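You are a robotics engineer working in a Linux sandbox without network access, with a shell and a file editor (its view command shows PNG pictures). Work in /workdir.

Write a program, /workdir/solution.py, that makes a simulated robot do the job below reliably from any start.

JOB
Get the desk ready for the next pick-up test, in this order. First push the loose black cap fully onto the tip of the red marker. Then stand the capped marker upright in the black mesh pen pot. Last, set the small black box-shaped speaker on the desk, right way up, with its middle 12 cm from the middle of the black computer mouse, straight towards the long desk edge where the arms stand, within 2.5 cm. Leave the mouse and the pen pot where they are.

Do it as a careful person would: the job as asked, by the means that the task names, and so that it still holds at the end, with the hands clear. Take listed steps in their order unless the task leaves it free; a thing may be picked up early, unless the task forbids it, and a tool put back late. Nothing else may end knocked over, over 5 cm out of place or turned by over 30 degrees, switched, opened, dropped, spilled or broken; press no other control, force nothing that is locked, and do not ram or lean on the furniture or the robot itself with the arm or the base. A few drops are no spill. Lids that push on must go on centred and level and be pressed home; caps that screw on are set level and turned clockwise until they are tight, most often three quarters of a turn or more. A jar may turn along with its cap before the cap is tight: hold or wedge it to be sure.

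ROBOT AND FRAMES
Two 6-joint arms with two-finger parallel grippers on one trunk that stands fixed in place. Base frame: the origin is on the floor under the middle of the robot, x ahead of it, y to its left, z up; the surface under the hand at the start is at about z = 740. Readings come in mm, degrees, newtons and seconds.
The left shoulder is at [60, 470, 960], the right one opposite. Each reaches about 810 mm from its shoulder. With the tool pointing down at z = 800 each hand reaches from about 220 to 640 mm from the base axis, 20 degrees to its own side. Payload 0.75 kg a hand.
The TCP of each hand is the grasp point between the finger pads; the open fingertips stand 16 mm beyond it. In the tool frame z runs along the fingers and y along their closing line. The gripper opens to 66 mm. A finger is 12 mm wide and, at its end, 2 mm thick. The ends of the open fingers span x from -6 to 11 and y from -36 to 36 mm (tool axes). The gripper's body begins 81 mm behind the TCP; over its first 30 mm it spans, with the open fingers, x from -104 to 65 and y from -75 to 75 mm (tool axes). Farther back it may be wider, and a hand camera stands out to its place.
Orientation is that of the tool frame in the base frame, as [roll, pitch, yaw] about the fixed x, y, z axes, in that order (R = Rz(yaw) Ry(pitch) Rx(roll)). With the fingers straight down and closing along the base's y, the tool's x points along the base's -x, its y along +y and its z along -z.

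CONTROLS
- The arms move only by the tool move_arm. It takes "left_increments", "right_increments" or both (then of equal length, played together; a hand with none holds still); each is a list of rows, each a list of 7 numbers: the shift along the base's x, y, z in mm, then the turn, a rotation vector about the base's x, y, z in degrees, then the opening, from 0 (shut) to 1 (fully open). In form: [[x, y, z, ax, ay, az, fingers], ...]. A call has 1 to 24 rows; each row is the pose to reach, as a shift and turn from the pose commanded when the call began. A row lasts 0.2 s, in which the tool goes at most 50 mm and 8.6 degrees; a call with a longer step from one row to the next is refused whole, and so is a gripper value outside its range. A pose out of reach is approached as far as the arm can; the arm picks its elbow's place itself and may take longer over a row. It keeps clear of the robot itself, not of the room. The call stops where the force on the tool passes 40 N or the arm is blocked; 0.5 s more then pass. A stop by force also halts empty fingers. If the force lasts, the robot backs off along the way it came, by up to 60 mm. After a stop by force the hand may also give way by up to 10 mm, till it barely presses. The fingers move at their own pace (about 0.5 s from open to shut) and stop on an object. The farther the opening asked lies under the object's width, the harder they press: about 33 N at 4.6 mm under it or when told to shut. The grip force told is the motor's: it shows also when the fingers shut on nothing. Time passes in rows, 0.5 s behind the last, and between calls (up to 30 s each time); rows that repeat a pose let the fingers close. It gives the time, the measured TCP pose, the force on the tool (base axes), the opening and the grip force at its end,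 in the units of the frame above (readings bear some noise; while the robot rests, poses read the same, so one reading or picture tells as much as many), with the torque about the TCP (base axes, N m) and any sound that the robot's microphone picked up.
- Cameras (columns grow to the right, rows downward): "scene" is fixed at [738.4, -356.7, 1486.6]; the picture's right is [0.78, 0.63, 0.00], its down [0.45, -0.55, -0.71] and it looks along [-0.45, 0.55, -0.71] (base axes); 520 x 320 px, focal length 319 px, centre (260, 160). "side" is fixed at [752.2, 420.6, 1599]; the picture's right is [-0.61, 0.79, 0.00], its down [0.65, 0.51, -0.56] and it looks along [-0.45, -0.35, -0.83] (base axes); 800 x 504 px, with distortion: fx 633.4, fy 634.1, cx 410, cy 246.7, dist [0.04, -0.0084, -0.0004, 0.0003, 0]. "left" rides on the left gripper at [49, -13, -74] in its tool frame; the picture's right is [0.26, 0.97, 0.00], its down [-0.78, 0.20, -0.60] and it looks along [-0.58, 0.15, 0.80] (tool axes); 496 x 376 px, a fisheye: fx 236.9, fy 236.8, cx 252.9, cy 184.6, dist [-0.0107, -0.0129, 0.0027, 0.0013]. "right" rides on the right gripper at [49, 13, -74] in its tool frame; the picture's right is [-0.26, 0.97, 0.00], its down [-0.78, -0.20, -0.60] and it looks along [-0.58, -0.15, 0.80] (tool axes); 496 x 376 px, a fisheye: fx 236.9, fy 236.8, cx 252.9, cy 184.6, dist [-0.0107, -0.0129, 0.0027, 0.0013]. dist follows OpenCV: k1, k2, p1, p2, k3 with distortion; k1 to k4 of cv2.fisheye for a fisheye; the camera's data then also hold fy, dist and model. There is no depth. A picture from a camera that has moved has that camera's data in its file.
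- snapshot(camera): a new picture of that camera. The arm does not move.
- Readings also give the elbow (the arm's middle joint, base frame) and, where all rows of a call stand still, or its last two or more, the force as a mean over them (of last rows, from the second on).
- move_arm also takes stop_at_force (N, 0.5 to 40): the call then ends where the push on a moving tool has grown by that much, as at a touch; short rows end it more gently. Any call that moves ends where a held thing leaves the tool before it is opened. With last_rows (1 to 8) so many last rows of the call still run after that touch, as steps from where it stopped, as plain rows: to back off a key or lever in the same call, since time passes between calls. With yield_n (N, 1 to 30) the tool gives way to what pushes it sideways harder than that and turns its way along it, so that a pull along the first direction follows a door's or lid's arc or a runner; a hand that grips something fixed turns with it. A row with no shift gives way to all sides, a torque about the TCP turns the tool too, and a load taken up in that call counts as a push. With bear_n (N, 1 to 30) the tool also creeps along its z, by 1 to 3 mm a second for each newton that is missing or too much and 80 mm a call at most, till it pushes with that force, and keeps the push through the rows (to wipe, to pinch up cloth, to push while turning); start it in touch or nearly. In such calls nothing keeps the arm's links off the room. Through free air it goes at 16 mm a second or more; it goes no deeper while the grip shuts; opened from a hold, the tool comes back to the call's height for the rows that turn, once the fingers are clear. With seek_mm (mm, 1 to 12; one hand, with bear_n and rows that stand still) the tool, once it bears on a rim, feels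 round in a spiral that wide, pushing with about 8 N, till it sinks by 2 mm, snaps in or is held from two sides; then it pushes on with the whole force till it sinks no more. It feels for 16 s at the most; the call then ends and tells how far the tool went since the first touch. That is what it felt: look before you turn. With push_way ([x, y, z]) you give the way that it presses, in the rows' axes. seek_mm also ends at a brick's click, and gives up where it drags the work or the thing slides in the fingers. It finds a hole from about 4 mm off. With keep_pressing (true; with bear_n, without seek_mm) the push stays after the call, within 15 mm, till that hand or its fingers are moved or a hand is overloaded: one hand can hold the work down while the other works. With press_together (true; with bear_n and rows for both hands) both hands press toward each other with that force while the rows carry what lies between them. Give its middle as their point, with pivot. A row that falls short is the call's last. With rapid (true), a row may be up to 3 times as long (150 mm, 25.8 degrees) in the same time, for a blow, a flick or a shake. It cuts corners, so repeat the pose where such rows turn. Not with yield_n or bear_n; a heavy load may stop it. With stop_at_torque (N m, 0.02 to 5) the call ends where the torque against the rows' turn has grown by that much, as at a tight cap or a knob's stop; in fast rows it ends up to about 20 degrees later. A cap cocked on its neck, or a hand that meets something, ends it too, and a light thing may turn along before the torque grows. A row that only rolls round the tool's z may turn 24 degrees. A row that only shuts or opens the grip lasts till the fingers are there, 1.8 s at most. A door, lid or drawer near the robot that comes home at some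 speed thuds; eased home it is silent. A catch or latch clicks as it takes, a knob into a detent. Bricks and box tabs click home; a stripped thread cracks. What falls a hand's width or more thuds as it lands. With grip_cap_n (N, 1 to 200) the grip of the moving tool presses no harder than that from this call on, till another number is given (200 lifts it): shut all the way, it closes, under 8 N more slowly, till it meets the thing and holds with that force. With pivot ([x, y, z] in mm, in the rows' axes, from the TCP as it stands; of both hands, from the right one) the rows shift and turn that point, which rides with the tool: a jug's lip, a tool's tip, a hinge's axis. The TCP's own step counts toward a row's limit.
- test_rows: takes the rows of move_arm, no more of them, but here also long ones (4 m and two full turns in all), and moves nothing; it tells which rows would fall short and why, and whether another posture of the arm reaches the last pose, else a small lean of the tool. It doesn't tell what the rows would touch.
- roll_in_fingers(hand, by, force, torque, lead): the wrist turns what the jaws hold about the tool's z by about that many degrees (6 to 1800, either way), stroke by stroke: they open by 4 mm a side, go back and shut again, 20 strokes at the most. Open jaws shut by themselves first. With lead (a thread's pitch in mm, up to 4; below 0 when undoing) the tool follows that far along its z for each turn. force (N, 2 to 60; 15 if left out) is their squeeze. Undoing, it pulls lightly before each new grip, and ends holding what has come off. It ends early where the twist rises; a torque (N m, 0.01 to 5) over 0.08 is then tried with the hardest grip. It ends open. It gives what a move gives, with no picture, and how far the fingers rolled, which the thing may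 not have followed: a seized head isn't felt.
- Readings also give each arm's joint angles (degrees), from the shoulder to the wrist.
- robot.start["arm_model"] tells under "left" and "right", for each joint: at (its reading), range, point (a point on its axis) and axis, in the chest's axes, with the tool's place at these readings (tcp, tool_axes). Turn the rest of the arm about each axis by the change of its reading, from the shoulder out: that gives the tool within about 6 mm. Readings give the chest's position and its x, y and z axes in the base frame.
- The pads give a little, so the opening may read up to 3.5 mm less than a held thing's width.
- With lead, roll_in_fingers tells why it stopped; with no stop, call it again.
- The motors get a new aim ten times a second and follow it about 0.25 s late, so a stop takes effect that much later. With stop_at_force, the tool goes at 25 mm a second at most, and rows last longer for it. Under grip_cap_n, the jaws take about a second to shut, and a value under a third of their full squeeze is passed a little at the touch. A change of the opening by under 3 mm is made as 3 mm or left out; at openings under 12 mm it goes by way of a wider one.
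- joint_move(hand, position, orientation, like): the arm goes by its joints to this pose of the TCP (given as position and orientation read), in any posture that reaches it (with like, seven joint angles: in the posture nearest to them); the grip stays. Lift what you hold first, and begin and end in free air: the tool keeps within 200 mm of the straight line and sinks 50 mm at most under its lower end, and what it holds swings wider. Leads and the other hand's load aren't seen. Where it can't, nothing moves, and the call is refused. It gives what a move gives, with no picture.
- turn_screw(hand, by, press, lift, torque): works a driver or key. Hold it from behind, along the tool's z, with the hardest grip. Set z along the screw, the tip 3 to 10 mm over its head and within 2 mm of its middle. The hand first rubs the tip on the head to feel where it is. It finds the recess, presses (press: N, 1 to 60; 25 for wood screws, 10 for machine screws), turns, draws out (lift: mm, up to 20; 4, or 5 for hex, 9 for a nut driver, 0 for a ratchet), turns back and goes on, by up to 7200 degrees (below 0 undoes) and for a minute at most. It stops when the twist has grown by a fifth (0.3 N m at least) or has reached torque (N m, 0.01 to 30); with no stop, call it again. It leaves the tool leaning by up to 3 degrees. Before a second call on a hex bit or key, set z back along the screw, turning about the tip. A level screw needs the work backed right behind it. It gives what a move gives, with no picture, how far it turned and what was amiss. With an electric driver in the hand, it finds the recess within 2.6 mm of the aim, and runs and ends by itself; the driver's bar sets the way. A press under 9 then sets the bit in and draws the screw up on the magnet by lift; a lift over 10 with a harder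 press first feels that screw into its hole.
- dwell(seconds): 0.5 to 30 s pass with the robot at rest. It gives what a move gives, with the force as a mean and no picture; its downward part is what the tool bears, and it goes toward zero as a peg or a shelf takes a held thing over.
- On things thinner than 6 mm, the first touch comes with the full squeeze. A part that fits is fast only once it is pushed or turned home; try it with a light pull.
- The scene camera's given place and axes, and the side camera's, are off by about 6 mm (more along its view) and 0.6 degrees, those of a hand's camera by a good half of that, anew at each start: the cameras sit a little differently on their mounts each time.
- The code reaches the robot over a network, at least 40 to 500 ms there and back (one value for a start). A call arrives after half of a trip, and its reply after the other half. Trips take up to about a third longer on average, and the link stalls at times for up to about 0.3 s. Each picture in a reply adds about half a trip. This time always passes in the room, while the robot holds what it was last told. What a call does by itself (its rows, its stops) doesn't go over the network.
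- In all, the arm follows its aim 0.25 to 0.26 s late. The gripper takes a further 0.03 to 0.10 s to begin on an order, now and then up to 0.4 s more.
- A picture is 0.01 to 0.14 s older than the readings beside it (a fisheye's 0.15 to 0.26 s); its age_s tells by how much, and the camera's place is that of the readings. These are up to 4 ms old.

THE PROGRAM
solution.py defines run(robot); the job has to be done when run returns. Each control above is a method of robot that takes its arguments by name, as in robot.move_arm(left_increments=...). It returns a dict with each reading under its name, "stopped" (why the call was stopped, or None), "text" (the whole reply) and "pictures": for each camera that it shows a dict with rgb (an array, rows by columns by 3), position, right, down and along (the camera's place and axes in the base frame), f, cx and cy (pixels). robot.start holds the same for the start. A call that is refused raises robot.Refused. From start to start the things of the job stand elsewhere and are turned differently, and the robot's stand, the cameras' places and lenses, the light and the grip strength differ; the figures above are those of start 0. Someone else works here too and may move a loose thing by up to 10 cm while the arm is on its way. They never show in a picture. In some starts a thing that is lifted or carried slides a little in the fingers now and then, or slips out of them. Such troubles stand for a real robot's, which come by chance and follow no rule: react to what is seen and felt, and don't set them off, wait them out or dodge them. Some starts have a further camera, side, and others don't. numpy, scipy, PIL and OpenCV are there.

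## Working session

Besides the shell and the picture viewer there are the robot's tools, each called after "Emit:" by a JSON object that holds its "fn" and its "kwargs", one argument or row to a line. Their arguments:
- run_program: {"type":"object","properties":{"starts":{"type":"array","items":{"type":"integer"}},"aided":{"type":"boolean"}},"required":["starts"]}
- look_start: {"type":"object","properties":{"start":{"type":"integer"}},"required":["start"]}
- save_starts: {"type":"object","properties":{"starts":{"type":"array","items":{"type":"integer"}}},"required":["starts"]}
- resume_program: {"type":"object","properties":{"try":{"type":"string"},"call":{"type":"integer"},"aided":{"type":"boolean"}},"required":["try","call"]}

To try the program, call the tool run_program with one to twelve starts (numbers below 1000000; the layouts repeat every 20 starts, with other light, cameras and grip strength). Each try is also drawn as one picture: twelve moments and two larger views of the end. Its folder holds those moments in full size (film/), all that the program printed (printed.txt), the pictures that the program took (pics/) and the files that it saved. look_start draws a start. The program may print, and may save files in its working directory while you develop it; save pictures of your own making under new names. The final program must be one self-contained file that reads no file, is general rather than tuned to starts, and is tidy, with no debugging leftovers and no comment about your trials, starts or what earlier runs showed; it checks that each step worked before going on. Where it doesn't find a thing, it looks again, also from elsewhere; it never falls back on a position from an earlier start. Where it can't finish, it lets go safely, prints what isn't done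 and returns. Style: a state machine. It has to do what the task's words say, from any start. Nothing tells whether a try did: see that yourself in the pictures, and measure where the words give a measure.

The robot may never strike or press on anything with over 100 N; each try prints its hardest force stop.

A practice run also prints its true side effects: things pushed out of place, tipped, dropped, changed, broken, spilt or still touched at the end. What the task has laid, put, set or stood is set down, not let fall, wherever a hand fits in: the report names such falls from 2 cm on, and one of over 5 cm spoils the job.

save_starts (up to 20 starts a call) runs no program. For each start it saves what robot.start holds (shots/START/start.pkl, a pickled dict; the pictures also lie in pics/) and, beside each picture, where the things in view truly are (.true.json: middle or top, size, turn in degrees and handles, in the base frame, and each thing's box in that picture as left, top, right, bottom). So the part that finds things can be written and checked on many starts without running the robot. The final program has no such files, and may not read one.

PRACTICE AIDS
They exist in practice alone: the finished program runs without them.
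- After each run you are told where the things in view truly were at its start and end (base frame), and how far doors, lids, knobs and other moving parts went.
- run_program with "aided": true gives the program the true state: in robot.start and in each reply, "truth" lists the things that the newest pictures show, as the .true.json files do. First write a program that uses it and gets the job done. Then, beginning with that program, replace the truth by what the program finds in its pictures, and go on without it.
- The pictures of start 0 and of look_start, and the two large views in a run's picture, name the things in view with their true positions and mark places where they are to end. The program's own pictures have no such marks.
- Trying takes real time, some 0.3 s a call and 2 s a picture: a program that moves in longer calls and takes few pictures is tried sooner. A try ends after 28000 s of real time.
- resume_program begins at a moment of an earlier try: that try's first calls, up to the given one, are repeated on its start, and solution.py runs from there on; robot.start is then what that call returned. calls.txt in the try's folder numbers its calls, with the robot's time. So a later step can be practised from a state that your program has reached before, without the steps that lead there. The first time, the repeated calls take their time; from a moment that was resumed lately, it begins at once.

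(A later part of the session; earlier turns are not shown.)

View /workdir/v/a.png

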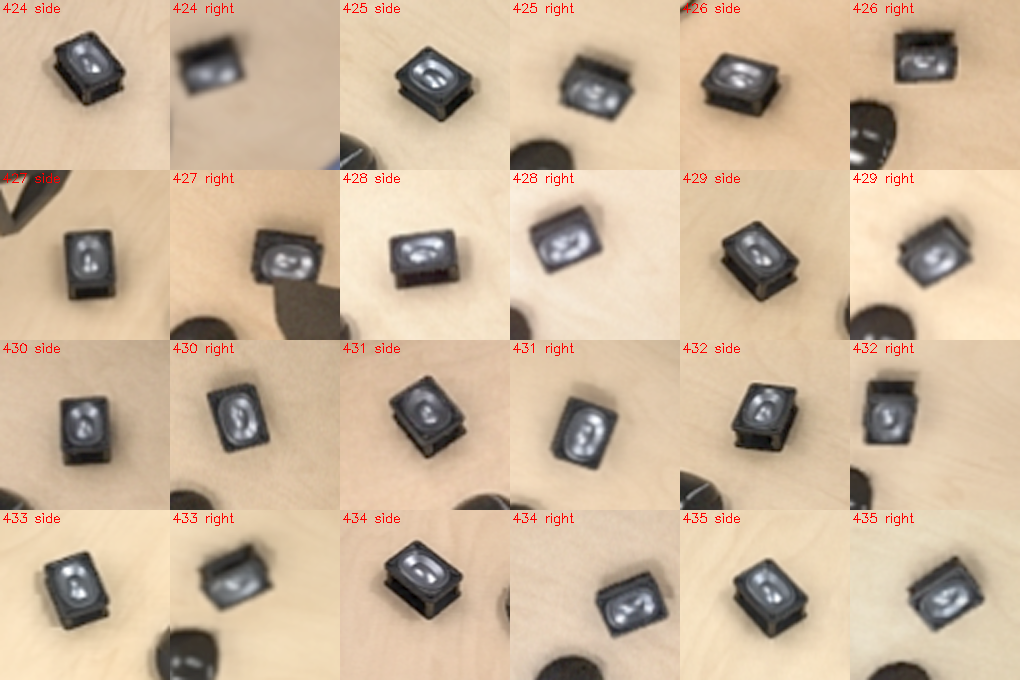

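```bash
cd /workdir && cp keep_069.py solution.py && cat src/h_job.py
```

```text
# ---------------------------------------------------------------- the job

SPEAKER_OFFSET = np.array([-120.0, 0])      # from the mouse, towards the desk's edge at the robot
LOOKOUTS = [(480, 110), (600, 40), (400, 20), (560, 220)]
FARTHEST_MOVE = 140     # of a thing that someone else shifts
MOST_TROUBLES, MOST_PICKS = 14, 24


@dataclass
class Route:
    """How a thing gets into a hand: `arm` takes it, and sets it down for the `takers` if there are any."""
    cost: float
    name: str
    arm: Arm
    grips: Grips
    takers: list = None


class Job:
    """The state machine: each state is a method that gives the next one, or None at the end."""

    def __init__(self, robot):
        self.robot = robot
        self.mishaps = Trouble, robot.Refused, ValueError, cv2.error
        self.body = Body(robot)
        self.arms = self.body.arms
        self.eyes = Eyes(self.body)
        self.random = np.random.default_rng(0)
        self.things, self.picks = {}, []
        self.lost = set()       # the names of things that have been moved, it is not yet known where to
        self.misses = []        # the arms and grips with which a pick has failed
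        self.troubles = Counter()   # by the state in which they came
        self.alarms = Counter()     # how often each thing has seemed to have been moved
        self.looked = 0         # the number of moves made when the desk was last seen
        self.join = None        # while the cap is being put on
        self.relay = None       # an arm that is to set its load down, and the arms that are to take it
        self.deliveries = 0     # how often the speaker has been set down before the mouse
        self.capped = self.stood = self.placed = False

    def run(self):
        state = self.begin
        while state:
            try:
                state = state()
            except self.mishaps as trouble:
                print(f'{state.__name__}: {trouble}')
                self.troubles[state.__name__] += 1
                hopeful = sum(self.troubles.values()) < MOST_TROUBLES and len(self.picks) < MOST_PICKS
                state = self.recover if hopeful else self.give_up
        steps = {'capping the marker': self.capped, 'standing the marker in the pot': self.stood,
                 'setting the speaker down before the mouse': self.placed}
        undone = [step for step, done in steps.items() if not done]
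        print('Not done: ' + '; '.join(undone) if undone else 'The desk is ready.')

    # ---- states

    def begin(self):
        pictures = self.robot.start['pictures']
        for arm in self.arms:
            self.eyes.calibrate(arm, pictures[arm.name])
        self.things = self.eyes.survey(self.on_desk(), pictures)
        return self.survey if self.needed() - set(self.things) else self.choose

    def survey(self):
        """Look at the whole desk, from other places too if need be, and judge what is done."""
        found, doubtful = {}, {}
        for lookout in LOOKOUTS:
            for arm in sorted(self.arms, key=lambda a: not a.held):
                self.withdraw(arm, lookout if lookout[1] > 100 or arm.side > 0 else (lookout[0], 250))
            before = {name: thing.xy for name, thing in self.things.items()}
            for name, thing in self.eyes.survey(self.on_desk()).items():
                if thing.score > 0.55 or norm(thing.xy - before.get(name, np.inf)) < FARTHEST_MOVE:
                    found[name] = self.note(best_first([thing, found.get(name, thing)])[0])
                else:
                    doubtful[name] = best_first([thing, doubtful.get(name, thing)])[0]
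            self.looked = self.body.moves
            if self.capped and not self.holder('marker') and 'pot' in found:
                lying = 'marker' in found and found['marker'].score > 0.7
                self.stood = self.eyes.red_in(found['pot']) and (self.stood or not lying)
            if self.stood:
                self.things.pop('marker', None)
            unsure = any(thing.shape in (FALLEN_CAP, ON_SIDE, ON_END) and thing.score < 0.9 for thing in found.values())
            if self.needed() <= set(found) and not unsure:
                break
        hidden = set(self.things) - self.lost if any(arm.held for arm in self.arms) else set()  # by a waiting hand
        for name in sorted(self.needed() - set(found) - hidden):
            if name not in doubtful:
                raise Trouble(f'the {name} is not in sight')
            self.note(doubtful[name])
        self.placed = self.stood and self.speaker_in_place()
        return self.choose

    def choose(self):
        if self.relay:
            return self.pass_on
        if not self.capped:
            return self.cap_marker if self.holder('marker') and self.holder('cap') else self.fetch_parts
        if not self.stood:
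            return self.stand_marker if self.holder('marker') else self.fetch_marker
        if not self.placed:
            if self.holder('speaker'):
                return self.place_speaker
            return self.fetch_speaker if self.things['speaker'].shape is SPEAKER else self.turn_speaker
        return None

    def fetch_parts(self):
        """Take the next step towards having the marker in one hand and the cap in the other."""
        plans = []
        for holder, capper in (self.arms, self.arms[::-1]):
            if self.holder('marker') in (None, holder) and self.holder('cap') in (None, capper):
                plans.append([self.route(name, [arm], sequel) for name, arm, sequel in (
                    ('marker', holder, lambda arm, held: 0),
                    ('cap', capper, lambda arm, held: self.standing(arm, with_cap_on(held)).cost)) if not arm.held])
        routes = min(plans, key=lambda plan: sum(min(route.cost, 1000) for route in plan))
        return self.take(min(routes, key=lambda r: (np.isinf(r.cost), self.hemmed_in(r.name), not r.takers)))

    def fetch_marker(self):
        return self.take(self.route('marker', self.arms, lambda arm, held: self.standing(arm, held).cost))

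    def fetch_speaker(self):
        return self.take(self.route('speaker', self.arms, lambda arm, held: self.delivery(arm, held).cost))

    def turn_speaker(self):
        """Give a speaker that has fallen over a quarter turn towards upright."""
        route = self.route('speaker', self.arms, lambda arm, held: self.relaying(arm, tipped_up(held), self.arms).cost)
        self.take(route)
        if not route.takers:
            route.arm.held = tipped_up(route.arm.held)
            self.relay = route.arm, self.arms
        return self.choose

    def pass_on(self):
        """Set a thing on bare desk, where it can be taken with a better grip."""
        arm, takers = self.relay
        self.put_aside(arm, takers)
        self.relay = None
        return self.survey

    def cap_marker(self):
        body, holder, capper = self.body, self.holder('marker'), self.holder('cap')
        for arm, patience in ((capper, 3), (holder, 4)):
            self.eyes.check_hold(arm)
            hopeless = self.troubles['cap_marker'] >= patience * self.picks.count(arm.held.shape.name)
            if hopeless or not arm.held.fit_for_capping():
                self.relay = arm, [arm]
                return self.choose
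        holding, _, capping, waiting = plan_meeting(holder, capper, self.others(), self.eyes, self.random)
        if not np.isfinite(holding.cost):
            raise Trouble('the hands cannot meet')
        self.travel(capper, waiting.position, waiting.axes)
        self.travel(holder, holding.position, holding.axes)
        self.glance()
        body.settle(holder, holding.position, holding.axes, within=4)
        self.join = Join(body, self.eyes, holder, capper)
        body.reach(capper, capping.position, capping.axes, within=4)
        self.join.slide_on(self.random)
        self.join.press()
        capper.held = with_cap_on(Held(CAP, *self.join.in_fingers(1, self.join.values)))
        self.capped, self.join = True, None
        body.open(holder, 40)
        body.glide(holder, holder.position - 55 * holder.axes[:, 2], holder.axes)
        self.eyes.check_hold(capper)
        return self.choose

    def stand_marker(self):
        body, arm = self.body, self.holder('marker')
        self.withdraw(body.other(arm))
        pose = self.standing(arm, arm.held)
        if not np.isfinite(pose.cost):
            self.relay = arm, [body.other(arm)]
            return self.choose
        outward, failures = unit(pose.axes[:, 2] * [1, 1, 0]), self.troubles['stand_marker']
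        behind = 125 * Z - 120 * outward + 40 * (-1) ** failures * np.cross(Z, outward)
        nod = max(np.degrees(np.arccos(-pose.axes[2, 2])) - 35, 0)     # brings the pot into the hand camera's view
        self.travel(arm, pose.position + behind, pose.axes @ about(Y, nod))
        self.eyes.check_hold(arm)
        pot = self.look_closely(arm, 'pot', 9, needed=failures < 3)
        pose = self.feasible(self.standing(arm, arm.held, pose.axes), 'pot')
        foot = pose.position + pose.axes @ (arm.held.origin - MARKER_LENGTH * arm.held.axes[:, 0])
        for height in (118, 50):
            body.reach(arm, pose.position + np.append(pot.xy - foot[:2], height), arm.as_read(pose.axes), within=3)
        self.look_closely(arm, 'pot', 6, needed=False)
        pose = self.feasible(self.standing(arm, arm.held, pose.axes), 'pot')
        body.reach(arm, pose.position + 14 * Z, arm.as_read(pose.axes), within=3)
        self.let_go(arm, pose, 40)
        self.stood = True
        return self.survey

    def place_speaker(self):
        arm = self.holder('speaker')
        pose = self.delivery(arm, arm.held)
        if not np.isfinite(pose.cost):
            self.relay = arm, [self.body.other(arm)]
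            return self.choose
        self.deliveries += 1
        self.set_down(arm, pose)
        return self.survey

    def recover(self):
        """Get the hands into free air."""
        for arm in self.arms:
            self.rise(arm)
        return self.survey

    def give_up(self):
        """Set down what the hands hold, as low as can be, and take them away."""
        for arm in self.arms:
            for step in (self.rise, self.put_aside, self.withdraw):
                try:
                    step(arm)
                except self.mishaps as trouble:
                    print(f'give_up: {trouble}')

    # ---- what is where

    def holder(self, name):
        return next((arm for arm in self.arms if arm.held and arm.held.shape.name == name), None)

    def on_desk(self):
        """The shapes that may be on the desk now."""
        parts = [CAPPED] if self.capped else [MARKER, CAP] + [FALLEN_CAP] * bool(self.troubles or 'cap' in self.picks)
        speaker = [SPEAKER] + [ON_SIDE, ON_END] * ('speaker' in self.picks)
        return [shape for shape in [MOUSE, POT] + speaker + parts if not self.holder(shape.name)]

    def needed(self):
        return {shape.name for shape in self.on_desk()} - ({'marker'} if self.stood else set())

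    def note(self, thing):
        """Take over a sighting; a thing that is still where it was keeps the way that it faces."""
        known = self.things.get(thing.shape.name)
        if known and known.near(thing, 30, 30):
            thing.heading = known.heading + wrap(thing.heading - known.heading, thing.shape.period or 360)
        self.things[thing.shape.name] = thing
        self.lost.discard(thing.shape.name)
        return thing

    def speaker_in_place(self):
        speaker, goal = self.things.get('speaker'), self.things['mouse'].xy + SPEAKER_OFFSET
        allowed = min(10 + 2 * self.deliveries, 20)
        return bool(speaker) and speaker.shape is SPEAKER and norm(speaker.xy - goal) < allowed

    def others(self, *names):
        """The things on the desk, but for the named ones; a lost one fills all the room where it may be."""
        things = dict(self.things)
        if self.stood:
            things['pot'] = replace(things['pot'], shape=FULL_POT)
        for name in self.lost:
            things[name] = replace(things[name], shape=things[name].shape.widened(100))
        return [thing for name, thing in things.items() if name not in names]

    def glance(self):
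        """Make sure that nobody has moved a thing while the hands were on their way.

        Something else may pass for a thing that a hand hides, so each further alarm takes a clearer sighting.
        """
        if self.looked == self.body.moves:
            return
        self.looked = self.body.moves
        found, moved = self.eyes.survey([thing.shape for thing in self.things.values()]), []
        for name, known in list(self.things.items()):
            clear = name in found and found[name].score > 0.4 * self.alarms[name]
            distance = norm(found[name].xy - known.xy) if clear else np.inf
            turned = distance <= 28 and found[name].score > 1 and not known.near(found[name], 30, 60)
            if 28 < distance < FARTHEST_MOVE or (turned and name == 'marker'):
                moved.append(name)
                self.note(found[name])
            elif distance > 28 and name in {'pot', 'mouse'} - self.lost and self.eyes.gone(known):
                moved.append(name)
                self.lost.add(name)
        if moved:
            self.alarms.update(moved)
            raise Trouble('moved meanwhile: ' + ', '.join(moved))

    def look_closely(self, arm, name, within, needed=True):
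        """See where a thing is from a hand; the others are taken to be as far from where they were seen."""
        self.glance()
        thing = self.eyes.close_look(arm, self.things[name], within)
        if thing is None and needed:
            raise Trouble(f'the {name} is not where it was')
        thing = thing or self.things[name]
        shift = np.append(np.clip(thing.xy - self.things[name].xy, -15, 15), 0)
        self.things = {key: replace(other, base=other.base + shift) for key, other in self.things.items()}
        self.things[name] = thing
        return thing

    # ---- plans

    @staticmethod
    def feasible(pose, goal):
        if not np.isfinite(pose.cost):
            raise Trouble(f'the hand cannot get at the {goal}')
        return pose

    def standing(self, arm, held, like=None):
        return plan_standing(arm, held, self.things['pot'], self.others('pot', 'marker', 'cap'), like)

    def delivery(self, arm, held):
        return plan_delivery(arm, held, self.things['mouse'].xy + SPEAKER_OFFSET, self.others('speaker'))

    def relaying(self, arm, held, takers):
        return plan_relay(arm, held, takers, self.others(held.shape.name), self.eyes)

    def hemmed_in(self, name):
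        """Whether the marker or the cap is much easier to take once the other one is out of the way."""
        thing = self.things[name]
        now, later = [min(plan_grasp(arm, thing, any_grips(thing.shape), others).cost for arm in self.arms)
                      for others in (self.others(name), self.others('marker', 'cap'))]
        return now > later + 8

    def route(self, name, arms, sequel):
        """The cheapest way to get a thing into one of some hands, counting the cost of what follows."""
        thing, others = self.things[name], self.others(name)
        routes, sequels = [], {}
        for arm in arms:
            for grips in grip_sets(thing.shape):
                pose = plan_grasp(arm, thing, grips, others)
                following = sequel(arm, pose.held)
                sequels[arm] = min(following, sequels.get(arm, np.inf))
                routes.append(Route(pose.cost + following, name, arm, grips))
        least = min(sequels.values())
        for arm in self.arms:
            cost = plan_grasp(arm, thing, any_grips(thing.shape), others).cost + 6 * bool(arm.held)
            routes.append(Route(cost + least + 7 + 4 * self.picks.count(name), name, arm, any_grips(thing.shape),
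                                [taker for taker in arms if sequels[taker] < least + 2]))
        return min(routes, key=lambda route: route.cost + 4 * self.misses.count((route.arm, route.grips)))

    # ---- moves

    def travel(self, arm, position, axes):
        self.glance()
        self.body.travel(arm, position, axes, self.others(), self.eyes.room_at)

    def take(self, route):
        arm = self.feasible(route, route.name).arm
        if len(self.picks) >= MOST_PICKS:
            raise Trouble('too many attempts')
        self.put_aside(arm)
        self.withdraw(self.body.other(arm))
        self.misses.append((arm, route.grips))
        self.pick(arm, route.name, route.grips)
        self.misses.pop()
        self.relay = route.takers and (arm, route.takers)
        return self.choose

    def pick(self, arm, name, grips):
        """Close in on a thing, looking at it twice on the way, and lift it."""
        body = self.body
        pose = self.feasible(plan_grasp(arm, self.things[name], grips, self.others(name)), name)
        arm.grip = grips.opening / FULL_OPENING
        self.travel(arm, pose.back(100), arm.as_read(pose.axes))
        for within, distance in zip((9, 6), (55, 22) if name == 'speaker' else (38, 12)):
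            thing = self.look_closely(arm, name, within)
            pose = self.feasible(plan_grasp(arm, thing, grips, self.others(name), pose), name)
            body.reach(arm, pose.back(distance), arm.as_read(pose.axes), within=1 + distance / 12)
        axes = arm.as_read(pose.axes)
        if grips.clear > 8:
            body.reach(arm, pose.position, axes, step=8)
        else:
            body.reach(arm, pose.position + (11 if name == 'speaker' else 6) * Z, axes, step=8)
            if name != 'speaker':
                body.open(arm, 19)
            height = body.touch_down(arm, pose.position - grips.clear * Z, axes)
            if height > pose.position[2] + 11:
                raise Trouble(f'a finger has landed on the {name}')
            position = np.append(pose.position[:2], height + grips.clear + 1)
            body.glide(arm, position, axes)
            if arm.position[2] > position[2] + 4:       # a joint has stuck and then jerked
                body.glide(arm, position, axes, free=False)
        body.shut(arm)
        self.picks.append(name)
        width = thing.shape.size[int(abs(pose.held.axes[1, 1]) > 0.5)]
        if not width - (3.7 if name == 'cap' else 5) < arm.opening < width + 2.5:
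            body.open(arm, grips.opening)
            raise Trouble(f'the fingers have not closed properly on the {name}')
        arm.held = pose.held
        del self.things[name]
        body.glide(arm, arm.position + 25 * Z, arm.axes, step=12)

    def put_aside(self, arm, takers=None):
        """Set what a hand holds on bare desk."""
        if arm.held:
            self.withdraw(self.body.other(arm))
            pose = self.relaying(arm, arm.held, takers or [arm])
            if not np.isfinite(pose.cost):
                pose = self.relaying(arm, arm.held.as_taken or arm.held, self.arms)
            self.set_down(arm, self.feasible(pose, 'bare desk'))

    def set_down(self, arm, pose):
        """Carry a thing to where it would lie in a pose of the tool, however it sits in the fingers by then."""
        shape = pose.held.shape
        axes, origin = pose.axes @ pose.held.axes, pose.position + pose.axes @ pose.held.origin
        self.travel(arm, pose.position + 30 * Z, arm.as_read(pose.axes))
        self.glance()
        self.eyes.check_hold(arm)
        pose = self.feasible(plan_levelling(arm, axes, origin, self.others()), 'desk')
        self.body.reach(arm, pose.position + 16 * Z, arm.as_read(pose.axes), within=2, step=12)
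        self.let_go(arm, pose, GRIPS[shape].opening)
        rest = axes @ shape.axes.T
        heading = np.degrees(np.arctan2(rest[1, 0], rest[0, 0]))
        self.things[shape.name] = Thing(shape, origin - rest @ shape.origin, heading)

    def let_go(self, arm, pose, opening):
        """Lower a held thing till it is borne, open the fingers and draw the hand back."""
        body, axes = self.body, arm.as_read(pose.axes)
        position = np.append(pose.position[:2], body.touch_down(arm, pose.position, axes))
        body.glide(arm, position, axes, free=False)
        if pose.held.shape.name == 'speaker':
            self.work_loose(arm, position, axes)
        body.open(arm, opening)
        body.glide(arm, arm.position - 55 * arm.axes[:, 2] + 5 * Z, arm.axes, step=15)

    def work_loose(self, arm, position, axes):
        """Part the fingers a little, and rock the speaker on the desk for as long as its frame hangs on one."""
        body, held, across = self.body, arm.held, axes[:, 1]
        foot, along = position + axes @ held.origin, np.cross(across, Z)
        rocks = turn([22 * across, -12 * along, 20 * Z, -22 * across, 12 * along, -20 * Z, 12 * across, -12 * across])
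        positions, tools = foot + apply(rocks, position - foot), rocks @ axes
        body.open(arm, arm.opening + 13)
        joints = arm.solve(positions, tools)
        free = np.isfinite(arm.strain(joints)) & (gap_to_room(arm.spheres(joints), self.others()) > -2)
        for rocked, tool in [*zip(positions[free], tools[free]), (position, axes)] * 3:
            for rise in (16, 33):
                body.reach(arm, position + rise * Z, axes, within=3, step=8)
                if not self.eyes.left_behind(arm, held, arm.position[2] - position[2]):
                    break
            else:
                return
            for stage in ((position - 3 * Z, axes), (rocked - 10 * Z, tool), (position, axes)):
                body.glide(arm, *stage, step=8, free=False)
        body.shut(arm)
        arm.held, self.relay = held, (arm, self.arms)
        raise Trouble('the speaker does not come off the finger here')

    def rise(self, arm):
        """Lift a hand till it and its load are clear of the other's, of the desk and of the things on it."""
        join, self.join = self.join, None
        if join:
            join.draw_apart()
        centres, radii = arm.spheres()
        for lift in range(0, 150, 10):
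            spheres = centres + lift * Z, radii
            if min(gap_to_room(spheres, self.others()), (spheres[0][:, 2] - radii).min() - DESK) > 20:
                break
        if lift:
            self.body.glide(arm, arm.position + lift * Z, arm.axes, step=15)

    def withdraw(self, arm, lookout=(480, 330)):
        """Take a hand out of the other's way: up to a lookout, or with its load low over bare desk."""
        pose = plan_waiting(arm, lookout[0] - 190, self.others(), self.eyes) if arm.held else Pose()
        position, axes = (pose.position + 25 * Z, pose.axes) if np.isfinite(pose.cost) else arm.lookout(*lookout)
        if norm(position - arm.position) > 30:
            arm.grip = 0 if arm.held else 1
            self.travel(arm, position, axes)


def run(robot):
    Job(robot).run()
```

```bash
cd /workdir && cat src/d_arm.py
```

```text
# ---------------------------------------------------------------- arms

FULL_OPENING = 66.0
PLATFORM_EDGE, PLATFORM_TOP = 190.0, 860.0
PAD = np.array([2.5, 0, 0])     # middle line of the finger pads, in the tool's axes
PINCH = PAD + 10 * Z            # the point about which a held thing swings
FINGERTIP = 16.4
HAND_CAMERA = np.array([49.0, 0, -74])
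FIRST_GAP = 30.0                # between the tip and the cap where the hands meet


def finger_spheres():
    """Spheres (x, y, z, radius) that fill one finger; y counts from its pad."""
    spheres = []
    for z in (14, 9, 3, -4, -12, -21, -31, -42, -54, -66):
        low, high = -2.3 - 0.3 * (17 - z), 7.4 + 0.2 * (17 - z)
        thickness = min(1.5 + (0.42 if z > -25 else 0.66) * (17 - z), 44)
        radius = np.clip(thickness / 2, 2.5, 12)
        for x in np.linspace(low + radius, high - radius, 3 if z > 0 else 2):
            spheres += [(x, y, z, radius) for y in {radius, max(radius, thickness - radius)}]
    return np.array(spheres)


FINGER_SPHERES = finger_spheres()
HAND_SPHERES = np.array(
    [(x, y, -95, 22) for x in (-5, 15) for y in (-56, -28, 0, 28, 56)]
    + [(-80, 0, -108, 30), (-42, 0, -120, 20), (52, -14, -82, 19), (52, 14, -82, 19), (45, 0, -108, 22),
       (0, 0, -135, 36), (0, 0, -170, 38), (0, 0, -205, 40)], float)


class Trouble(Exception):
    """A step did not go as planned; the desk has to be looked at again."""


@dataclass(eq=False)
class Held:
    """A thing in the fingers: the axes and origin of its outline, in the tool's axes."""
    shape: Shape
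    axes: np.ndarray
    origin: np.ndarray
    as_taken: 'Held' = None
    DOUBT = np.array([4, 0.6, 2.5, 5, 0.8])    # of the values that `moved` takes

    def moved(self, values):
        """Axes and origin after a shift (3 values) and a turn (2) between the pads, which close along y."""
        ways = self.axes.T if abs(self.axes[1, 1]) > 0.5 else self.axes.T[[1, 0, 2]]
        twist = turn(values[..., 3:5] @ ways[1:])
        return twist @ self.axes, PINCH + apply(twist, self.origin - PINCH) + values[..., :3] @ ways

    def tool_pose(self, axes, origin):
        """Where the tool is when the thing has a pose."""
        axes = axes @ self.axes.T
        return origin - axes @ self.origin, axes

    def fit_for_capping(self):
        """Whether the marker or the cap still points out of the fingers, and is held at a good place."""
        behind = (self.origin - PAD - 12 * Z) @ self.axes[:, 0]
        least, most = (CAP_DEPTH + 6, 75) if self.shape is MARKER else (18, CAP_LENGTH - 3)
        return least < behind < most and self.axes[2, 0] > 0.2

    def spheres(self):
        if self.shape.name == 'speaker':
            centres, radius = grid([-0.5, 0.5], [-0.5, 0.5], [0, 1]) * np.subtract(self.shape.size, 20) + 10 * Z, 12
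        else:
            front = CAP_LENGTH - CAP_DEPTH if self.shape is CAPPED else 0
            back = CAP_LENGTH if self.shape.name == 'cap' else MARKER_LENGTH
            centres, radius = grid(np.linspace(front - 5, 5 - back, int(back / 8)), [0], [0]), 7
        return np.insert(centres @ self.axes.T + self.origin, 3, radius, axis=1)


class Arm:
    """One arm: its kinematics, its latest readings and what it was last told."""
    SLACK = np.array([0.15, 1.0, 0.42, 0.15, 0.18, 0.1])    # what friction holds back of each joint's command
    STIFFNESS = np.array([175, 180, 380, 68, 110, 30])      # N m per radian
    LIGHT = [0, 3, 4, 5]    # the joints of least friction
    ELBOW_OFFSET = 11.3
    STRETCHED = 64      # elbow reading under which the arm is nearly straight

    def __init__(self, name, start):
        model = start['arm_model'][name]
        points = np.array(model['point'])
        self.name, self.side = name, 1 if name == 'left' else -1
        self.shoulder = points[1] + start['chest position'][2] * Z
        self.upper, self.fore = norm(points[3] - points[1]), norm(points[5] - points[3])
        self.hand = norm(np.array(model['tcp']) - points[5])
        self.grip, self.held = 1.0, None
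        self.skew = np.zeros(3)     # from the hand's axes as read to the true ones
        self.read(start)
        self.restart()
        axes, eye = camera_pose(start['pictures'][name])
        self.camera = self.axes.T @ axes, (eye - self.position) @ self.axes     # in the tool's axes

    def read(self, reply):
        self.position = np.array(reply[self.name + '_position'], float)
        self.axes = Rotation.from_euler('xyz', reply[self.name + '_orientation'], degrees=True).as_matrix()
        self.opening, self.force = reply[self.name + '_opening'], reply[self.name + '_wrist_force']
        self.joints = self.solve(self.position, self.axes)

    def restart(self):
        """Take the measured pose as the commanded one."""
        self.command, self.sag, self.slack = self.joints, np.zeros(6), np.zeros(6)

    def links(self, joints):
        """Elbow, wrist, TCP and tool axes."""
        q = np.moveaxis(joints, -1, 0)
        swing = about(Z, q[0])
        forearm = swing @ about(Y, q[1] + q[2])
        axes = forearm @ about(Z, q[3]) @ about(Y, q[4]) @ about(Z, q[5])
        elbow = self.shoulder + self.upper * (swing @ about(Y, q[1] + self.ELBOW_OFFSET))[..., 2]
        wrist = elbow + self.fore * forearm[..., 2]
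        return elbow, wrist, wrist + self.hand * axes[..., 2], axes

    def solve(self, position, axes):
        """Joint angles for tool poses; out of reach, the elbow comes out straight."""
        x, y, z = np.moveaxis(position - self.hand * axes[..., 2] - self.shoulder, -1, 0)
        bend = np.arccos(np.clip((x * x + y * y + z * z - self.upper ** 2 - self.fore ** 2)
                                 / (2 * self.upper * self.fore), -1, 1))
        lean = np.arctan2(np.hypot(x, y), z) - np.arctan2(self.fore * np.sin(bend),
                                                          self.upper + self.fore * np.cos(bend))
        swing, lean, bend = np.degrees([np.arctan2(y, x), lean, bend])
        m = inverse(about(Z, swing) @ about(Y, lean + bend)) @ axes
        wrist = np.degrees([np.arctan2(m[..., 1, 2], m[..., 0, 2]), np.arccos(np.clip(m[..., 2, 2], -1, 1)),
                            np.arctan2(m[..., 2, 1], -m[..., 2, 0])])
        return np.stack([swing, lean - self.ELBOW_OFFSET, bend + self.ELBOW_OFFSET, *wrist], -1)

    @staticmethod
    def strain(joints):
        """How awkward postures are: under 1 is easy, infinite is not to be taken."""
        q = np.moveaxis(joints, -1, 0)
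        cost = ((np.maximum(70 - q[2], 0) / 15) ** 2 + (np.maximum(q[2] - 130, 0) / 12) ** 2
                + (q[3] / 120) ** 4 + ((q[4] - 70) / 45) ** 4 + (q[5] / 155) ** 6)
        allowed = ((q[1] > -90) & (q[1] < 68) & (q[2] > 30) & (q[2] < 160) & (abs(q[3]) < 160)
                   & (q[4] > 14) & (q[4] < 121) & (abs(q[5]) < 166))
        return np.where(allowed, cost, np.inf)

    def paths(self, goal):
        """Ways for the joints to a goal, the least bent first; with a load, the lowest first."""
        def through(*corners):
            return np.vstack([np.linspace(a, b, int(np.max(abs(b - a) / [3, 3, 4, 6, 6, 7])) + 2)[1:]
                              for a, b in zip(corners, corners[1:])])

        paths = [through(self.joints, goal)]
        for lift, fold in sorted(grid((0, 4, 8, 13, 20, 32, 45), (0, -12, 15, -25, 30)), key=norm)[1:]:
            corners = np.array([self.joints, goal]) + [0, -lift, fold, 0, 0, 0]
            if not fold or all(45 < corner[2] < 150 for corner in corners):
                paths.append(through(self.joints, *corners, goal))
        if not self.held or len(paths[0]) < 6:
            return paths
        _, _, positions, axes = self.links(paths[0])
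        parts, chord = np.linspace(0, 1, len(axes) + 1)[1:, None], positions[-1] - self.position
        bulge, aside = np.minimum(4 * np.minimum(parts, 1 - parts), 1), unit(np.cross(Z, chord))
        for lift, swerve in grid((0, 15, 35, 60, 95, 140, 190), (0, 45, -45, 90, -90, 140, -140)):
            path = self.solve(self.position + parts * chord + bulge * (lift * Z + swerve * aside), axes)
            if np.isfinite(self.strain(path)).all() and abs(np.diff(np.vstack([self.joints, path]), axis=0)).max() < 18:
                paths.append(path)
        return sorted(paths, key=self.height_of)

    def height_of(self, path):
        """How high a path takes the tool, with something added for its length and for dipping under its ends."""
        positions = self.links(np.vstack([self.joints, path]))[2]
        heights = positions[:, 2]
        dip = heights[[0, -1]].min() - heights.min()
        return heights.mean() + 3 * dip + norm(np.diff(positions, axis=0)).sum() / 12

    def eased(self, path):
        """The path, stepped wherever the shoulder and elbow of a stretched arm would turn against each other.

        Their friction would then read as a force that stops the arm; the one that raises the hand goes first.
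        """
        points, nudge = [], np.array([0, 0.05, 0.05, 0, 0, 0])
        for start, end in zip([self.joints, *path], path):
            change = end - start
            if change[1] * change[2] >= 0 or min(start[2], end[2]) > self.STRETCHED:
                points.append(end)
                continue
            stairs = np.linspace(start, end, int(abs(change[2]) / 4) + 2)
            for a, b in zip(stairs, stairs[1:]):
                top = np.where(nudge, np.minimum(a, b), (a + b) / 2)
                points += [a - nudge, top - 2 * nudge, top - nudge, b]
        return points

    def jacobian(self, point):
        """Shift of a point that rides with the tool (mm), and turn (degrees), per degree of each joint."""
        _, _, positions, axes = self.links(self.joints + 0.01 * np.vstack([np.zeros(6), np.eye(6)]))
        points = positions + apply(axes, (point - positions[0]) @ axes[0])
        return np.hstack([points[1:] - points[0], turn_vector(axes[1:] @ axes[0].T)]).T / 0.01

    def solve_lightly(self, position, axes, lever):
        """Joint angles that take a point of the tool where it is in a near pose, by the light joints alone."""
        weights, joints = np.repeat([1, 0.25], 3), self.joints.copy()
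        slopes = self.jacobian(self.position + self.axes @ lever)[:, self.LIGHT] * weights[:, None]
        for _ in range(3):
            _, _, now, now_axes = self.links(joints)
            error = np.append(position - now + (axes - now_axes) @ lever, turn_vector(axes @ now_axes.T))
            joints[self.LIGHT] += np.linalg.lstsq(slopes, error * weights, rcond=0.003)[0]
        return joints

    def lean_for(self, force, point):
        """How far the joints must be told beyond where they are, to push with a force at a point."""
        torques = np.degrees(self.jacobian(point)[:3]).T @ force / 1000
        return np.degrees(torques / self.STIFFNESS)

    def spheres(self, joints=None, opening=None, loaded=True):
        """Centres and radii of spheres that fill the fingers, the hand, the arm and what it holds."""
        elbow, wrist, position, axes = self.links(self.joints if joints is None else joints)
        finger = FINGER_SPHERES + [0, (self.opening if opening is None else opening) / 2, 0, 0]
        load = [self.held.spheres()] if self.held and loaded else []
        local = np.vstack([finger, finger * [1, -1, 1, 1], *load, HAND_SPHERES])
        steps = np.linspace(0, 1, 7)[1:, None]
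        centres = [local[:, :3] @ inverse(axes) + position[..., None, :],
                   wrist[..., None, :] + steps * (elbow - wrist)[..., None, :],
                   elbow[..., None, :] + steps * (self.shoulder - elbow)[..., None, :]]
        return np.concatenate(centres, -2), np.append(local[:, 3], np.full(12, 42))

    def as_read(self, axes):
        """The axes to be read when the hand truly has the given ones."""
        return turn(-self.skew) @ axes

    def lookout(self, ahead, aside):
        """A pose from which the hand's camera looks down on a point of the desk, `aside` to its own side."""
        target = np.array([ahead, self.side * aside, self.shoulder[2]])
        outward = unit(target - self.shoulder)
        return target - 200 * outward + (DESK + 260 - target[2]) * Z, frame(-outward, np.cross(Z, outward))

    def carried(self, axes, origin):
        """A pose in the tool's axes, in the base frame as read."""
        return self.axes @ axes, self.position + apply(self.axes, origin)


def gap_between(first, second):
    """The least gap between two sets of spheres; of the many small ones, every third is taken."""
    (a, a_radii), (b, b_radii) = [(centres[..., keep, :], radii[keep]) for centres, radii in (first, second)
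                                  for keep in [(radii > 15) | (np.arange(len(radii)) % 3 == 0)]]
    return (norm(a[..., :, None, :] - b[..., None, :, :]) - a_radii[:, None] - b_radii).min((-1, -2))


def gap_to_room(spheres, things):
    """The least gap from spheres to the things and the robot's platform, and from the large ones to the desk."""
    centres, radii = spheres
    platform = np.maximum(centres[..., 0] - PLATFORM_EDGE, centres[..., 2] - PLATFORM_TOP)
    gaps = [platform[..., :-6] - radii[:-6], (centres[..., 2] - DESK - radii)[..., radii > 15]]
    gaps += [thing.distance(centres) - radii for thing in things]
    return np.min([gap.min(-1) for gap in gaps], axis=0)


def crowding(gap):
    """What a gap to the surroundings costs."""
    return np.where(gap > 3, (np.maximum(24 - gap, 0) / 8) ** 2, np.inf)


class Body:
    """Moves the arms, making up for their joints' friction and sag."""
    FIRM_PUSH = 18      # an upward force that the joints' friction does not explain

    def __init__(self, robot):
        self.robot = robot
        self.arms = [Arm(name, robot.start) for name in ('left', 'right')]
        self.heard, self.moves = '', 0
        self.trails = {}    # by a thing's name: the places where it was last seen or carried

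    def other(self, arm):
        return self.arms[arm is self.arms[0]]

    def send(self, rows, ends=None):
        """One call, with the joint commands it ends at; raises Trouble where it is stopped or a held thing is gone."""
        arguments = {arm.name + '_increments': np.asarray(table, float).tolist() for arm, table in rows.items()}
        reply = self.robot.move_arm(**arguments)
        self.moves += 1
        self.heard += str(reply.get('heard') or '')
        trouble = reply['stopped']
        for arm in self.arms:
            before = arm.position
            arm.read(reply)
            if arm.held:
                self.trails[arm.held.shape.name] = np.linspace(before, arm.position, 5)[:, :2]
            arm.command = (ends or {}).get(arm, arm.command)
            if arm in rows and reply['stopped']:
                arm.restart()
            elif any(key.startswith(f'{arm.name} hand out of reach') for key in reply):
                arm.command = arm.joints + arm.sag + arm.slack      # the robot has cut the command short
            if arm.held and arm.opening < 0.45 * arm.held.shape.size[1]:
                trouble = f'the {arm.held.shape.name} has slipped out of the {arm.name} hand'
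                arm.held = None
        if trouble:
            raise Trouble(trouble)

    def command(self, targets):
        """Send joint commands, one list for each arm and all equally long, in rows short enough."""
        tables = {arm: np.vstack([arm.command, joints]) for arm, joints in targets.items()}
        cuts = 1
        for arm, table in tables.items():
            _, _, positions, axes = arm.links(table)
            cuts = np.maximum(cuts, np.ceil(np.maximum(norm(np.diff(positions, axis=0)) / 44,
                                                       norm(turn_vector(axes[1:] @ inverse(axes[:-1]))) / 7.8)))
        tables = {arm: np.vstack([np.linspace(a, b, int(cut) + 1)[1:] for a, b, cut in zip(table, table[1:], cuts)])
                  for arm, table in tables.items()}
        for first in range(0, int(cuts.sum()), 24):
            rows, ends = {}, {}
            for arm, table in tables.items():
                _, _, positions, axes = arm.links(np.vstack([arm.command, table[first:first + 24]]))
                rows[arm] = np.insert(np.hstack([positions[1:] - positions[0], turn_vector(axes[1:] @ axes[0].T)]),
                                      6, arm.grip, axis=1)
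                ends[arm] = table[first:first + 24][-1]
            self.send(rows, ends)

    def follow(self, arm, path, free=True):
        """Take the joints along a path; in free air, learn from where they end how the arm sags."""
        start, slacks = arm.joints, [arm.slack]
        path = np.vstack([*arm.eased(path), path[-1]])
        for step in np.diff(np.vstack([start, path]), axis=0):
            slacks.append(np.where(abs(step) > 0.02, np.sign(step) * arm.SLACK, slacks[-1]))
        self.command({arm: path + arm.sag + slacks[1:]})
        lag = arm.command - arm.joints
        arm.slack = np.where(abs(arm.joints - start) > 0.12, slacks[-1], np.clip(lag - arm.sag, -arm.SLACK, arm.SLACK))
        if free and arm.force[2] > self.FIRM_PUSH:
            raise Trouble(f'something is under the {arm.name} hand')
        if free:
            arm.sag = lag - arm.slack

    def glide(self, arm, position, axes, step=25, free=True):
        """Move the tool in a straight line."""
        twist = turn_vector(axes @ arm.axes.T)
        count = int(max(norm(position - arm.position) / step, norm(twist) / 6)) + 1
        parts = np.linspace(0, 1, count + 1)[1:, None]
        path = arm.solve(arm.position + parts * (position - arm.position), turn(parts * twist) @ arm.axes)
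        if abs(np.diff(np.vstack([arm.joints, path]), axis=0)).max() > 60:
            raise Trouble(f'the {arm.name} wrist cannot follow a straight move')
        self.follow(arm, path, free)

    def settle(self, arm, position, axes, within, lever=np.zeros(3)):
        """Correct what is left, at a point of the tool, with the joints of least friction if they will do."""
        weights = np.array([1, 1, 1, 0.8, 0.8, 0.8])
        for leeway in (0, 0, 0, 1, 2.5, 3.5, 4.5, 5.5):
            point = arm.position + arm.axes @ lever
            error = np.append(position + axes @ lever - point, turn_vector(axes @ arm.axes.T))
            if max(norm(error[:3]), norm(error[3:])) < within + leeway:
                return
            slopes = arm.jacobian(point)
            for used in ([0, 3, 4, 5], [0, 2, 3, 4, 5], [0, 1, 2, 3, 4, 5]):
                step = np.zeros(6)
                step[used] = np.linalg.lstsq(slopes[:, used] * weights[:, None], error * weights, rcond=None)[0]
                rest = error - slopes @ step
                if norm(rest[:3]) < 0.6 * within and norm(rest[3:]) < 0.7:
                    break
            if norm(error[:3]) > 30 or abs(step).max() > 15:
                raise Trouble(f'the {arm.name} hand does not get to its place')
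            self.follow(arm, [arm.joints + step])

    def reach(self, arm, position, axes, within=1.3, step=25, lever=np.zeros(3)):
        self.glide(arm, position, axes, step)
        self.settle(arm, position, axes, within, lever)

    def travel(self, arm, position, axes, things, room_at):
        """Go by the joints to a pose, clear of the things; over bare desk a load is kept low, in case it slips."""
        other = self.other(arm).spheres()
        best = None
        for path in arm.paths(arm.solve(position, axes)):
            spheres = arm.spheres(np.vstack([arm.joints, path]), max(arm.opening, arm.grip * FULL_OPENING))
            floor = DESK - bool(arm.held) * np.clip(room_at(spheres[0]) - 10, 0, 14)
            gaps = np.min([gap_to_room(spheres, things), gap_between(spheres, other),
                           (spheres[0][..., 2] - spheres[1] - floor).min(-1)], axis=0)
            steps = np.arange(len(gaps))
            needed = np.minimum(35, np.minimum(gaps[0] + 3 * steps, gaps[-1] + 3 * steps[::-1]) - 4)
            spare = (gaps - needed).min()
            if best is None or spare > best[0]:
                best = spare, path
            if spare >= 0:
                break
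        if best[0] < -22:
            raise Trouble(f'there is no free way for the {arm.name} hand')
        self.follow(arm, best[1])

    def touch_down(self, arm, position, axes):
        """Lower the tool lightly past a pose till the desk bears it; gives the height at which it does.

        Well above the pose, only a large lag or force counts as a touch: a small one may be the joints' friction.
        """
        for depth in np.arange(position[2] - arm.position[2] + 5, 19, 4):
            before = arm.position[2]
            self.glide(arm, position - depth * Z, axes, step=6, free=False)
            above, stalled = arm.position[2] - position[2], before - arm.position[2] < 1.5 or depth > 9
            felt = above < 9 and (arm.force[2] > 6.5 or depth > 5)
            lag = np.clip(6 - depth / 2, 3, 6) if felt else 14
            if stalled and (above + depth > lag or arm.force[2] > self.FIRM_PUSH):
                return arm.position[2]
        raise Trouble(f'the {arm.name} hand has not met the desk')

    def rest(self):
        """Let the joints stop creeping, and read them anew."""
        self.send({arm: [[0, 0, 0, 0, 0, 0, arm.grip]] for arm in self.arms})

    def open(self, arm, opening):
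        arm.grip, arm.held = min(opening / FULL_OPENING, 1.0), None
        self.send({arm: [[0, 0, 0, 0, 0, 0, arm.grip]] * 2})

    def shut(self, arm):
        arm.grip = 0.0
        self.send({arm: np.zeros((6, 7))})
```

```bash
cd /workdir && cat src/e_eyes.py; cat runs/069_start425/printed.txt; tail -40 runs/069_start425/calls.txt | cut -c1-200
```

```text
# ---------------------------------------------------------------- looking

class Eyes:
    """Finds things with all cameras, and keeps a map of where the desk is bare."""
    CELL = 10
    CELLS = grid(np.arange(150, 900, CELL), np.arange(-700, 800, CELL), [DESK]).reshape(75, 150, 3)

    def __init__(self, body):
        self.body = body
        self.hands = {arm.name: arm for arm in body.arms}
        self.cameras = [name for name in ('scene', 'side', 'left', 'right') if name in body.robot.start['pictures']]
        self.errors = {name: np.zeros(6) for name in self.cameras if name not in self.hands}
        self.bare = np.zeros(self.CELLS.shape[:2], bool)
        self.free = np.zeros(self.bare.shape)
        self.views, self.found, self.light = {}, {}, None       # of the last survey

    def calibrate(self, arm, picture):
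        """Find where the hand's camera truly sits, from its view of the open fingers."""
        sight = Sight(View(picture, *arm.carried(*arm.camera)), finger_outline,
                      lambda v: (np.broadcast_to(arm.axes, v.shape + (3,)), arm.position - v @ arm.axes.T))
        doubt = np.zeros(3), 12 * np.eye(3)
        mount, _ = fit([sight], *doubt, search([sight], *doubt), (3, 2, 1, 1))
        if sight.score(mount) > 0.3:
            arm.camera = arm.camera[0], arm.camera[1] + mount

    def view(self, camera, picture=None, loaded=True, masked=None):
        """A camera's view, with the arms masked out, and what they hold too if `loaded`."""
        picture = picture or self.body.robot.snapshot(camera=camera)['pictures'][camera]
        own = self.hands.get(camera)
        if own:
            view = View(picture, *own.carried(*own.camera), own.position, own.skew, 3.0)
        else:
            axes, eye = camera_pose(picture)
            view = View(picture, axes, eye + self.errors[camera][:3], skew=self.errors[camera][3:])
        for arm in masked or self.body.arms:
            centres, radii = arm.spheres(loaded=loaded)
            view.hide(centres, radii + (0.5 if arm is own else 8))
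        return view

    @staticmethod
    def sightings(view, shapes):
        """All places where the shapes fit one view, but for those on a thing found before."""
        taken = np.zeros_like(view.open)
        found = []
        for name in dict.fromkeys(shape.name for shape in shapes):
            seen = []
            for thing in best_first(thing for shape in shapes if shape.name == name
                                    for thing in find(view, shape, taken) if thing.score > shape.least):
                pixels = view.project(placed(view, thing.shape.outline, *view.unskew(*thing.pose(), thing.skew))[0])
                if view.read(taken, (pixels + pixels.mean(0)) / 2).mean() < 0.6 or thing.shape.colour == RED:
                    seen.append((thing, pixels))
            if seen:
                cv2.fillConvexPoly(taken, cv2.convexHull(seen[0][1].round().astype(np.int32)), 1)
            found += [thing for thing, _ in seen]
        return found

    def survey(self, shapes, pictures=None):
        """The things that the cameras agree on, by name, each with the sum of its sightings' scores."""
        views = self.views = {camera: self.view(camera, pictures and pictures[camera]) for camera in self.cameras}
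        found = {camera: self.sightings(view, shapes) for camera, view in views.items()}
        groups, merits, slack = {}, {}, {camera: 45 + 10 * view.doubt for camera, view in views.items()}
        for camera, things in found.items():
            for thing in things:
                group = {other: next((t for t in found[other] if t.near(thing, slack[other], 25)), None)
                         for other in found}
                group = {other: t for other, t in {**group, camera: thing}.items() if t}
                strayed = norm(thing.xy - self.body.trails.get(thing.shape.name, thing.xy)).min()
                score = sum(t.score - 0.6 * t.shape.least for t in group.values()) - max(strayed / 200 - 1, 0)
                merit = score - 0.2 * sum((norm(t.xy - thing.xy) / slack[other]) ** 2 for other, t in group.items())
                if score > 0.4 * thing.shape.least + 0.17 and merit > merits.get(thing.shape.name, -np.inf):
                    groups[thing.shape.name], merits[thing.shape.name] = (score, group), merit
        self.found = self.adjust(views, groups) if groups else {}
        self.body.trails.update({name: thing.xy for name, thing in self.found.items() if thing.score > 0.6})
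        self.map_desk()
        return {name: thing if thing.shape.front is None else self.facing(thing) for name, thing in self.found.items()}

    def facing(self, thing):
        """The speaker or a fallen cap, turned to face the way that its shiny cone or its red end is seen to."""
        shape, votes = thing.shape, 0
        patch = grid(*[np.linspace(-0.27, 0.27, 9)] * 3) * (1 - abs(shape.front))
        for view in self.views.values():
            seen = refine(view, thing, 8)
            axes, base = view.unskew(about(Z, seen.heading), seen.base, seen.skew)
            for way in (1, -1):
                points = base + ((patch + (way * shape.front + Z) / 2) * shape.size) @ axes.T
                pixels = view.project(points)
                if (seen.score > 0.5 and way * unit(view.eye - points[0]) @ axes @ shape.front > 0.3
                        and view.read(view.open, pixels).min() > 0.9):
                    mark = (view.read(view.maps[RED], pixels).mean() / 0.15 if shape is FALLEN_CAP
                            else view.read(view.light, pixels).std() / 0.065)
                    votes += way * min(mark - 1, 1)
        if votes >= 0:
            return thing
        opposite = {SPEAKER: OVERTURNED, OVERTURNED: SPEAKER}.get(shape, shape)
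        return replace(thing, shape=opposite, heading=thing.heading + 180)

    def adjust(self, views, groups):
        """Place the things, and correct the cameras, so that all lines of sight meet."""
        cameras = list(views)
        middles = np.array([[0, 0, min(next(iter(group.values())).shape.size[2] / 2, 30)]
                            for _, group in groups.values()])
        rays = [(row, cameras.index(camera), views[camera].unskew(np.eye(3), thing.base + middles[row], thing.skew)[1])
                for row, (_, group) in enumerate(groups.values()) for camera, thing in group.items()]
        doubts = np.array([[6.0] * 3 + [3.0] * 3 if camera in self.hands else [7.0] * 3 + [0.55] * 3
                           for camera in cameras])
        checked = len(rays) > len(groups) + 1       # if not, the cameras keep the corrections that they have
        known = checked * np.array([self.errors.get(camera, np.zeros(6)) for camera in cameras])

        def split(values):
            return values[:doubts.size].reshape(-1, 6), np.insert(values[doubts.size:].reshape(-1, 2), 2, DESK, axis=1)

        def residuals(values):
            errors, bases = split(values)
            misses = []
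            for row, index, seen in rays:
                view = views[cameras[index]]
                point = view.unskew(np.eye(3), bases[row] + middles[row] - errors[index, :3],
                                    view.skew + errors[index, 3:])[1]
                miss = np.cross(unit(seen - view.eye), point - view.eye) / 1.5
                misses.append(miss / (1 + dot(miss, miss) / 9) ** 0.35)
            return np.append((known + errors) / doubts, misses)

        first = [np.median([thing.xy for thing in group.values()], axis=0) for _, group in groups.values()]
        errors, bases = split(least_squares(residuals, np.append(0 * doubts, first), max_nfev=40).x)
        for camera, error in zip(cameras, errors):
            if camera in self.errors and checked and len(groups) > 2:
                self.errors[camera] = self.errors[camera] + error
        things = {}
        for base, (name, (score, group)) in zip(bases, groups.items()):
            camera = max(group, key=lambda c: group[c].score + (c in self.errors))
            heading = group[camera].heading + (views[camera].skew + errors[cameras.index(camera), 3:]
                                               - group[camera].skew)[2]
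            things[name] = Thing(group[camera].shape, base, heading, score)
        return things

    def map_desk(self):
        """Note for each cell of the desk how far the nearest dark or unseen one is; small things do not count."""
        seen, self.light = np.zeros((2, *self.bare.shape), bool)
        for view in self.views.values():
            if not view.fisheye:
                pixels = view.project(view.unskew(np.eye(3), self.CELLS, view.skew)[1])
                dark = cv2.dilate(view.maps[BLACK], np.ones((3, 3))) >= 0.45
                seen |= view.read(view.open, pixels) > 0.9
                self.light |= view.read(view.open * ~dark, pixels) > 0.9
        self.bare = self.light | (self.bare & ~seen)
        for name in {'marker', 'cap', 'speaker'} & set(self.found):
            self.bare |= self.found[name].distance(self.CELLS) < self.found[name].shape.size[2] + 10
        self.free = self.CELL * cv2.distanceTransform(np.uint8(np.pad(self.bare, 1)), cv2.DIST_L2, 3)[1:-1, 1:-1]

    def gone(self, thing):
        """Whether the last survey has shown bare desk where a large dark thing was."""
        return self.light[norm(self.CELLS[..., :2] - thing.xy) < 22].mean() > 0.8

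    def room_at(self, points):
        """How far the desk is bare around points."""
        return View.read(self.free, (points[..., 1::-1] - self.CELLS[0, 0, 1::-1]) / self.CELL)

    def red_in(self, pot):
        """Whether the last survey's pictures show red within the pot."""
        inside = pot.base + np.vstack([disc_z(0, POT_RADIUS), disc_z(POT_HEIGHT, POT_RADIUS)])
        areas = []
        for view in self.views.values():
            pixels = view.project(view.unskew(np.eye(3), inside, view.skew)[1])
            mask = cv2.fillConvexPoly(np.zeros_like(view.open), cv2.convexHull(pixels.round().astype(np.int32)), 1)
            areas.append((mask * view.maps[RED]).sum() * (norm(pot.base - view.eye) / view.focal[0]) ** 2)
        return max(areas) > 60

    def in_fingers(self, arm, held, guesses):
        """Score and values of a thing's fit between the fingers, for each guess of its drop and their doubt."""
        sight = Sight(self.view(arm.name, loaded=False), held.shape.outline, lambda v: arm.carried(*held.moved(v)))
        priors = [(np.array([0, 0, -drop, 0, 0]), np.diag(doubt ** 2)) for drop, doubt in guesses]
        fits = [fit([sight], *prior, search([sight], *prior), (2.5, 2, 1.5, 1))[0] for prior in priors]
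        return [(sight.score(values), values) for values in fits]

    def check_hold(self, arm):
        """See how a held thing sits in the fingers, where it may have slid a little since it was taken."""
        taken, wide = arm.held.as_taken or arm.held, Held.DOUBT * [2, 1.5, 3, 4, 2]
        best = 0.22 if taken.shape.name == 'speaker' else 0.36
        for score, values in self.in_fingers(arm, taken, [(0, Held.DOUBT), (0, wide)]):
            score -= 0.015 * dot(values / wide, values / wide)
            if score > best and abs(values[3]) < 40:
                arm.held, best = Held(taken.shape, *taken.moved(values), taken), score + 0.06

    def left_behind(self, arm, held, rise):
        """Whether a thing has stayed on the desk, while the hand that let go of it has risen."""
        fits = self.in_fingers(arm, held, [(drop, np.array([4, 4, 1.2, 3, 3])) for drop in (0, rise)])
        risen, stayed = [score - min(0.02 * (values[0] / 4) ** 2, 0.15) for score, values in fits]
        return risen < max(stayed, 0.2)

    def close_look(self, arm, thing, within):
        """The thing as the hand's camera showed it in the last survey, from near by, or None."""
        seen, name = refine(self.views[arm.name], thing, within), thing.shape.name
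        confirmed = name in self.found and self.found[name].near(seen, 25, 25)
        if seen.score < (0.2 if name == 'pot' else 0.27 if confirmed else 0.5) or norm(seen.skew) > 14:
            return None
        arm.skew = seen.skew
        return seen


place_speaker: the speaker has slipped out of the right hand
The desk is ready.
235 445.0 s snapshot
236 445.6 s snapshot
237 445.9 s snapshot
238 453.4 s move_arm
239 453.7 s snapshot
240 454.3 s snapshot
241 454.6 s snapshot
242 455.1 s snapshot
243 459.3 s snapshot
244 461.0 s move_arm
245 462.1 s move_arm
246 463.3 s move_arm
247 464.4 s move_arm
248 465.6 s move_arm
249 466.9 s move_arm
250 468.0 s move_arm
251 469.4 s move_arm
252 470.7 s move_arm
253 472.1 s move_arm
254 472.3 s snapshot
255 474.1 s move_arm
256 475.2 s move_arm
257 476.4 s move_arm
258 476.6 s snapshot
259 478.0 s move_arm
260 479.7 s move_arm
261 479.9 s snapshot
262 480.3 s snapshot
263 480.7 s snapshot
264 481.1 s snapshot
265 489.8 s move_arm
266 490.1 s snapshot
267 490.4 s snapshot
268 490.8 s snapshot
269 491.2 s snapshot
270 501.7 s move_arm
271 501.9 s snapshot
272 502.3 s snapshot
273 502.7 s snapshot
274 503.0 s snapshot
```

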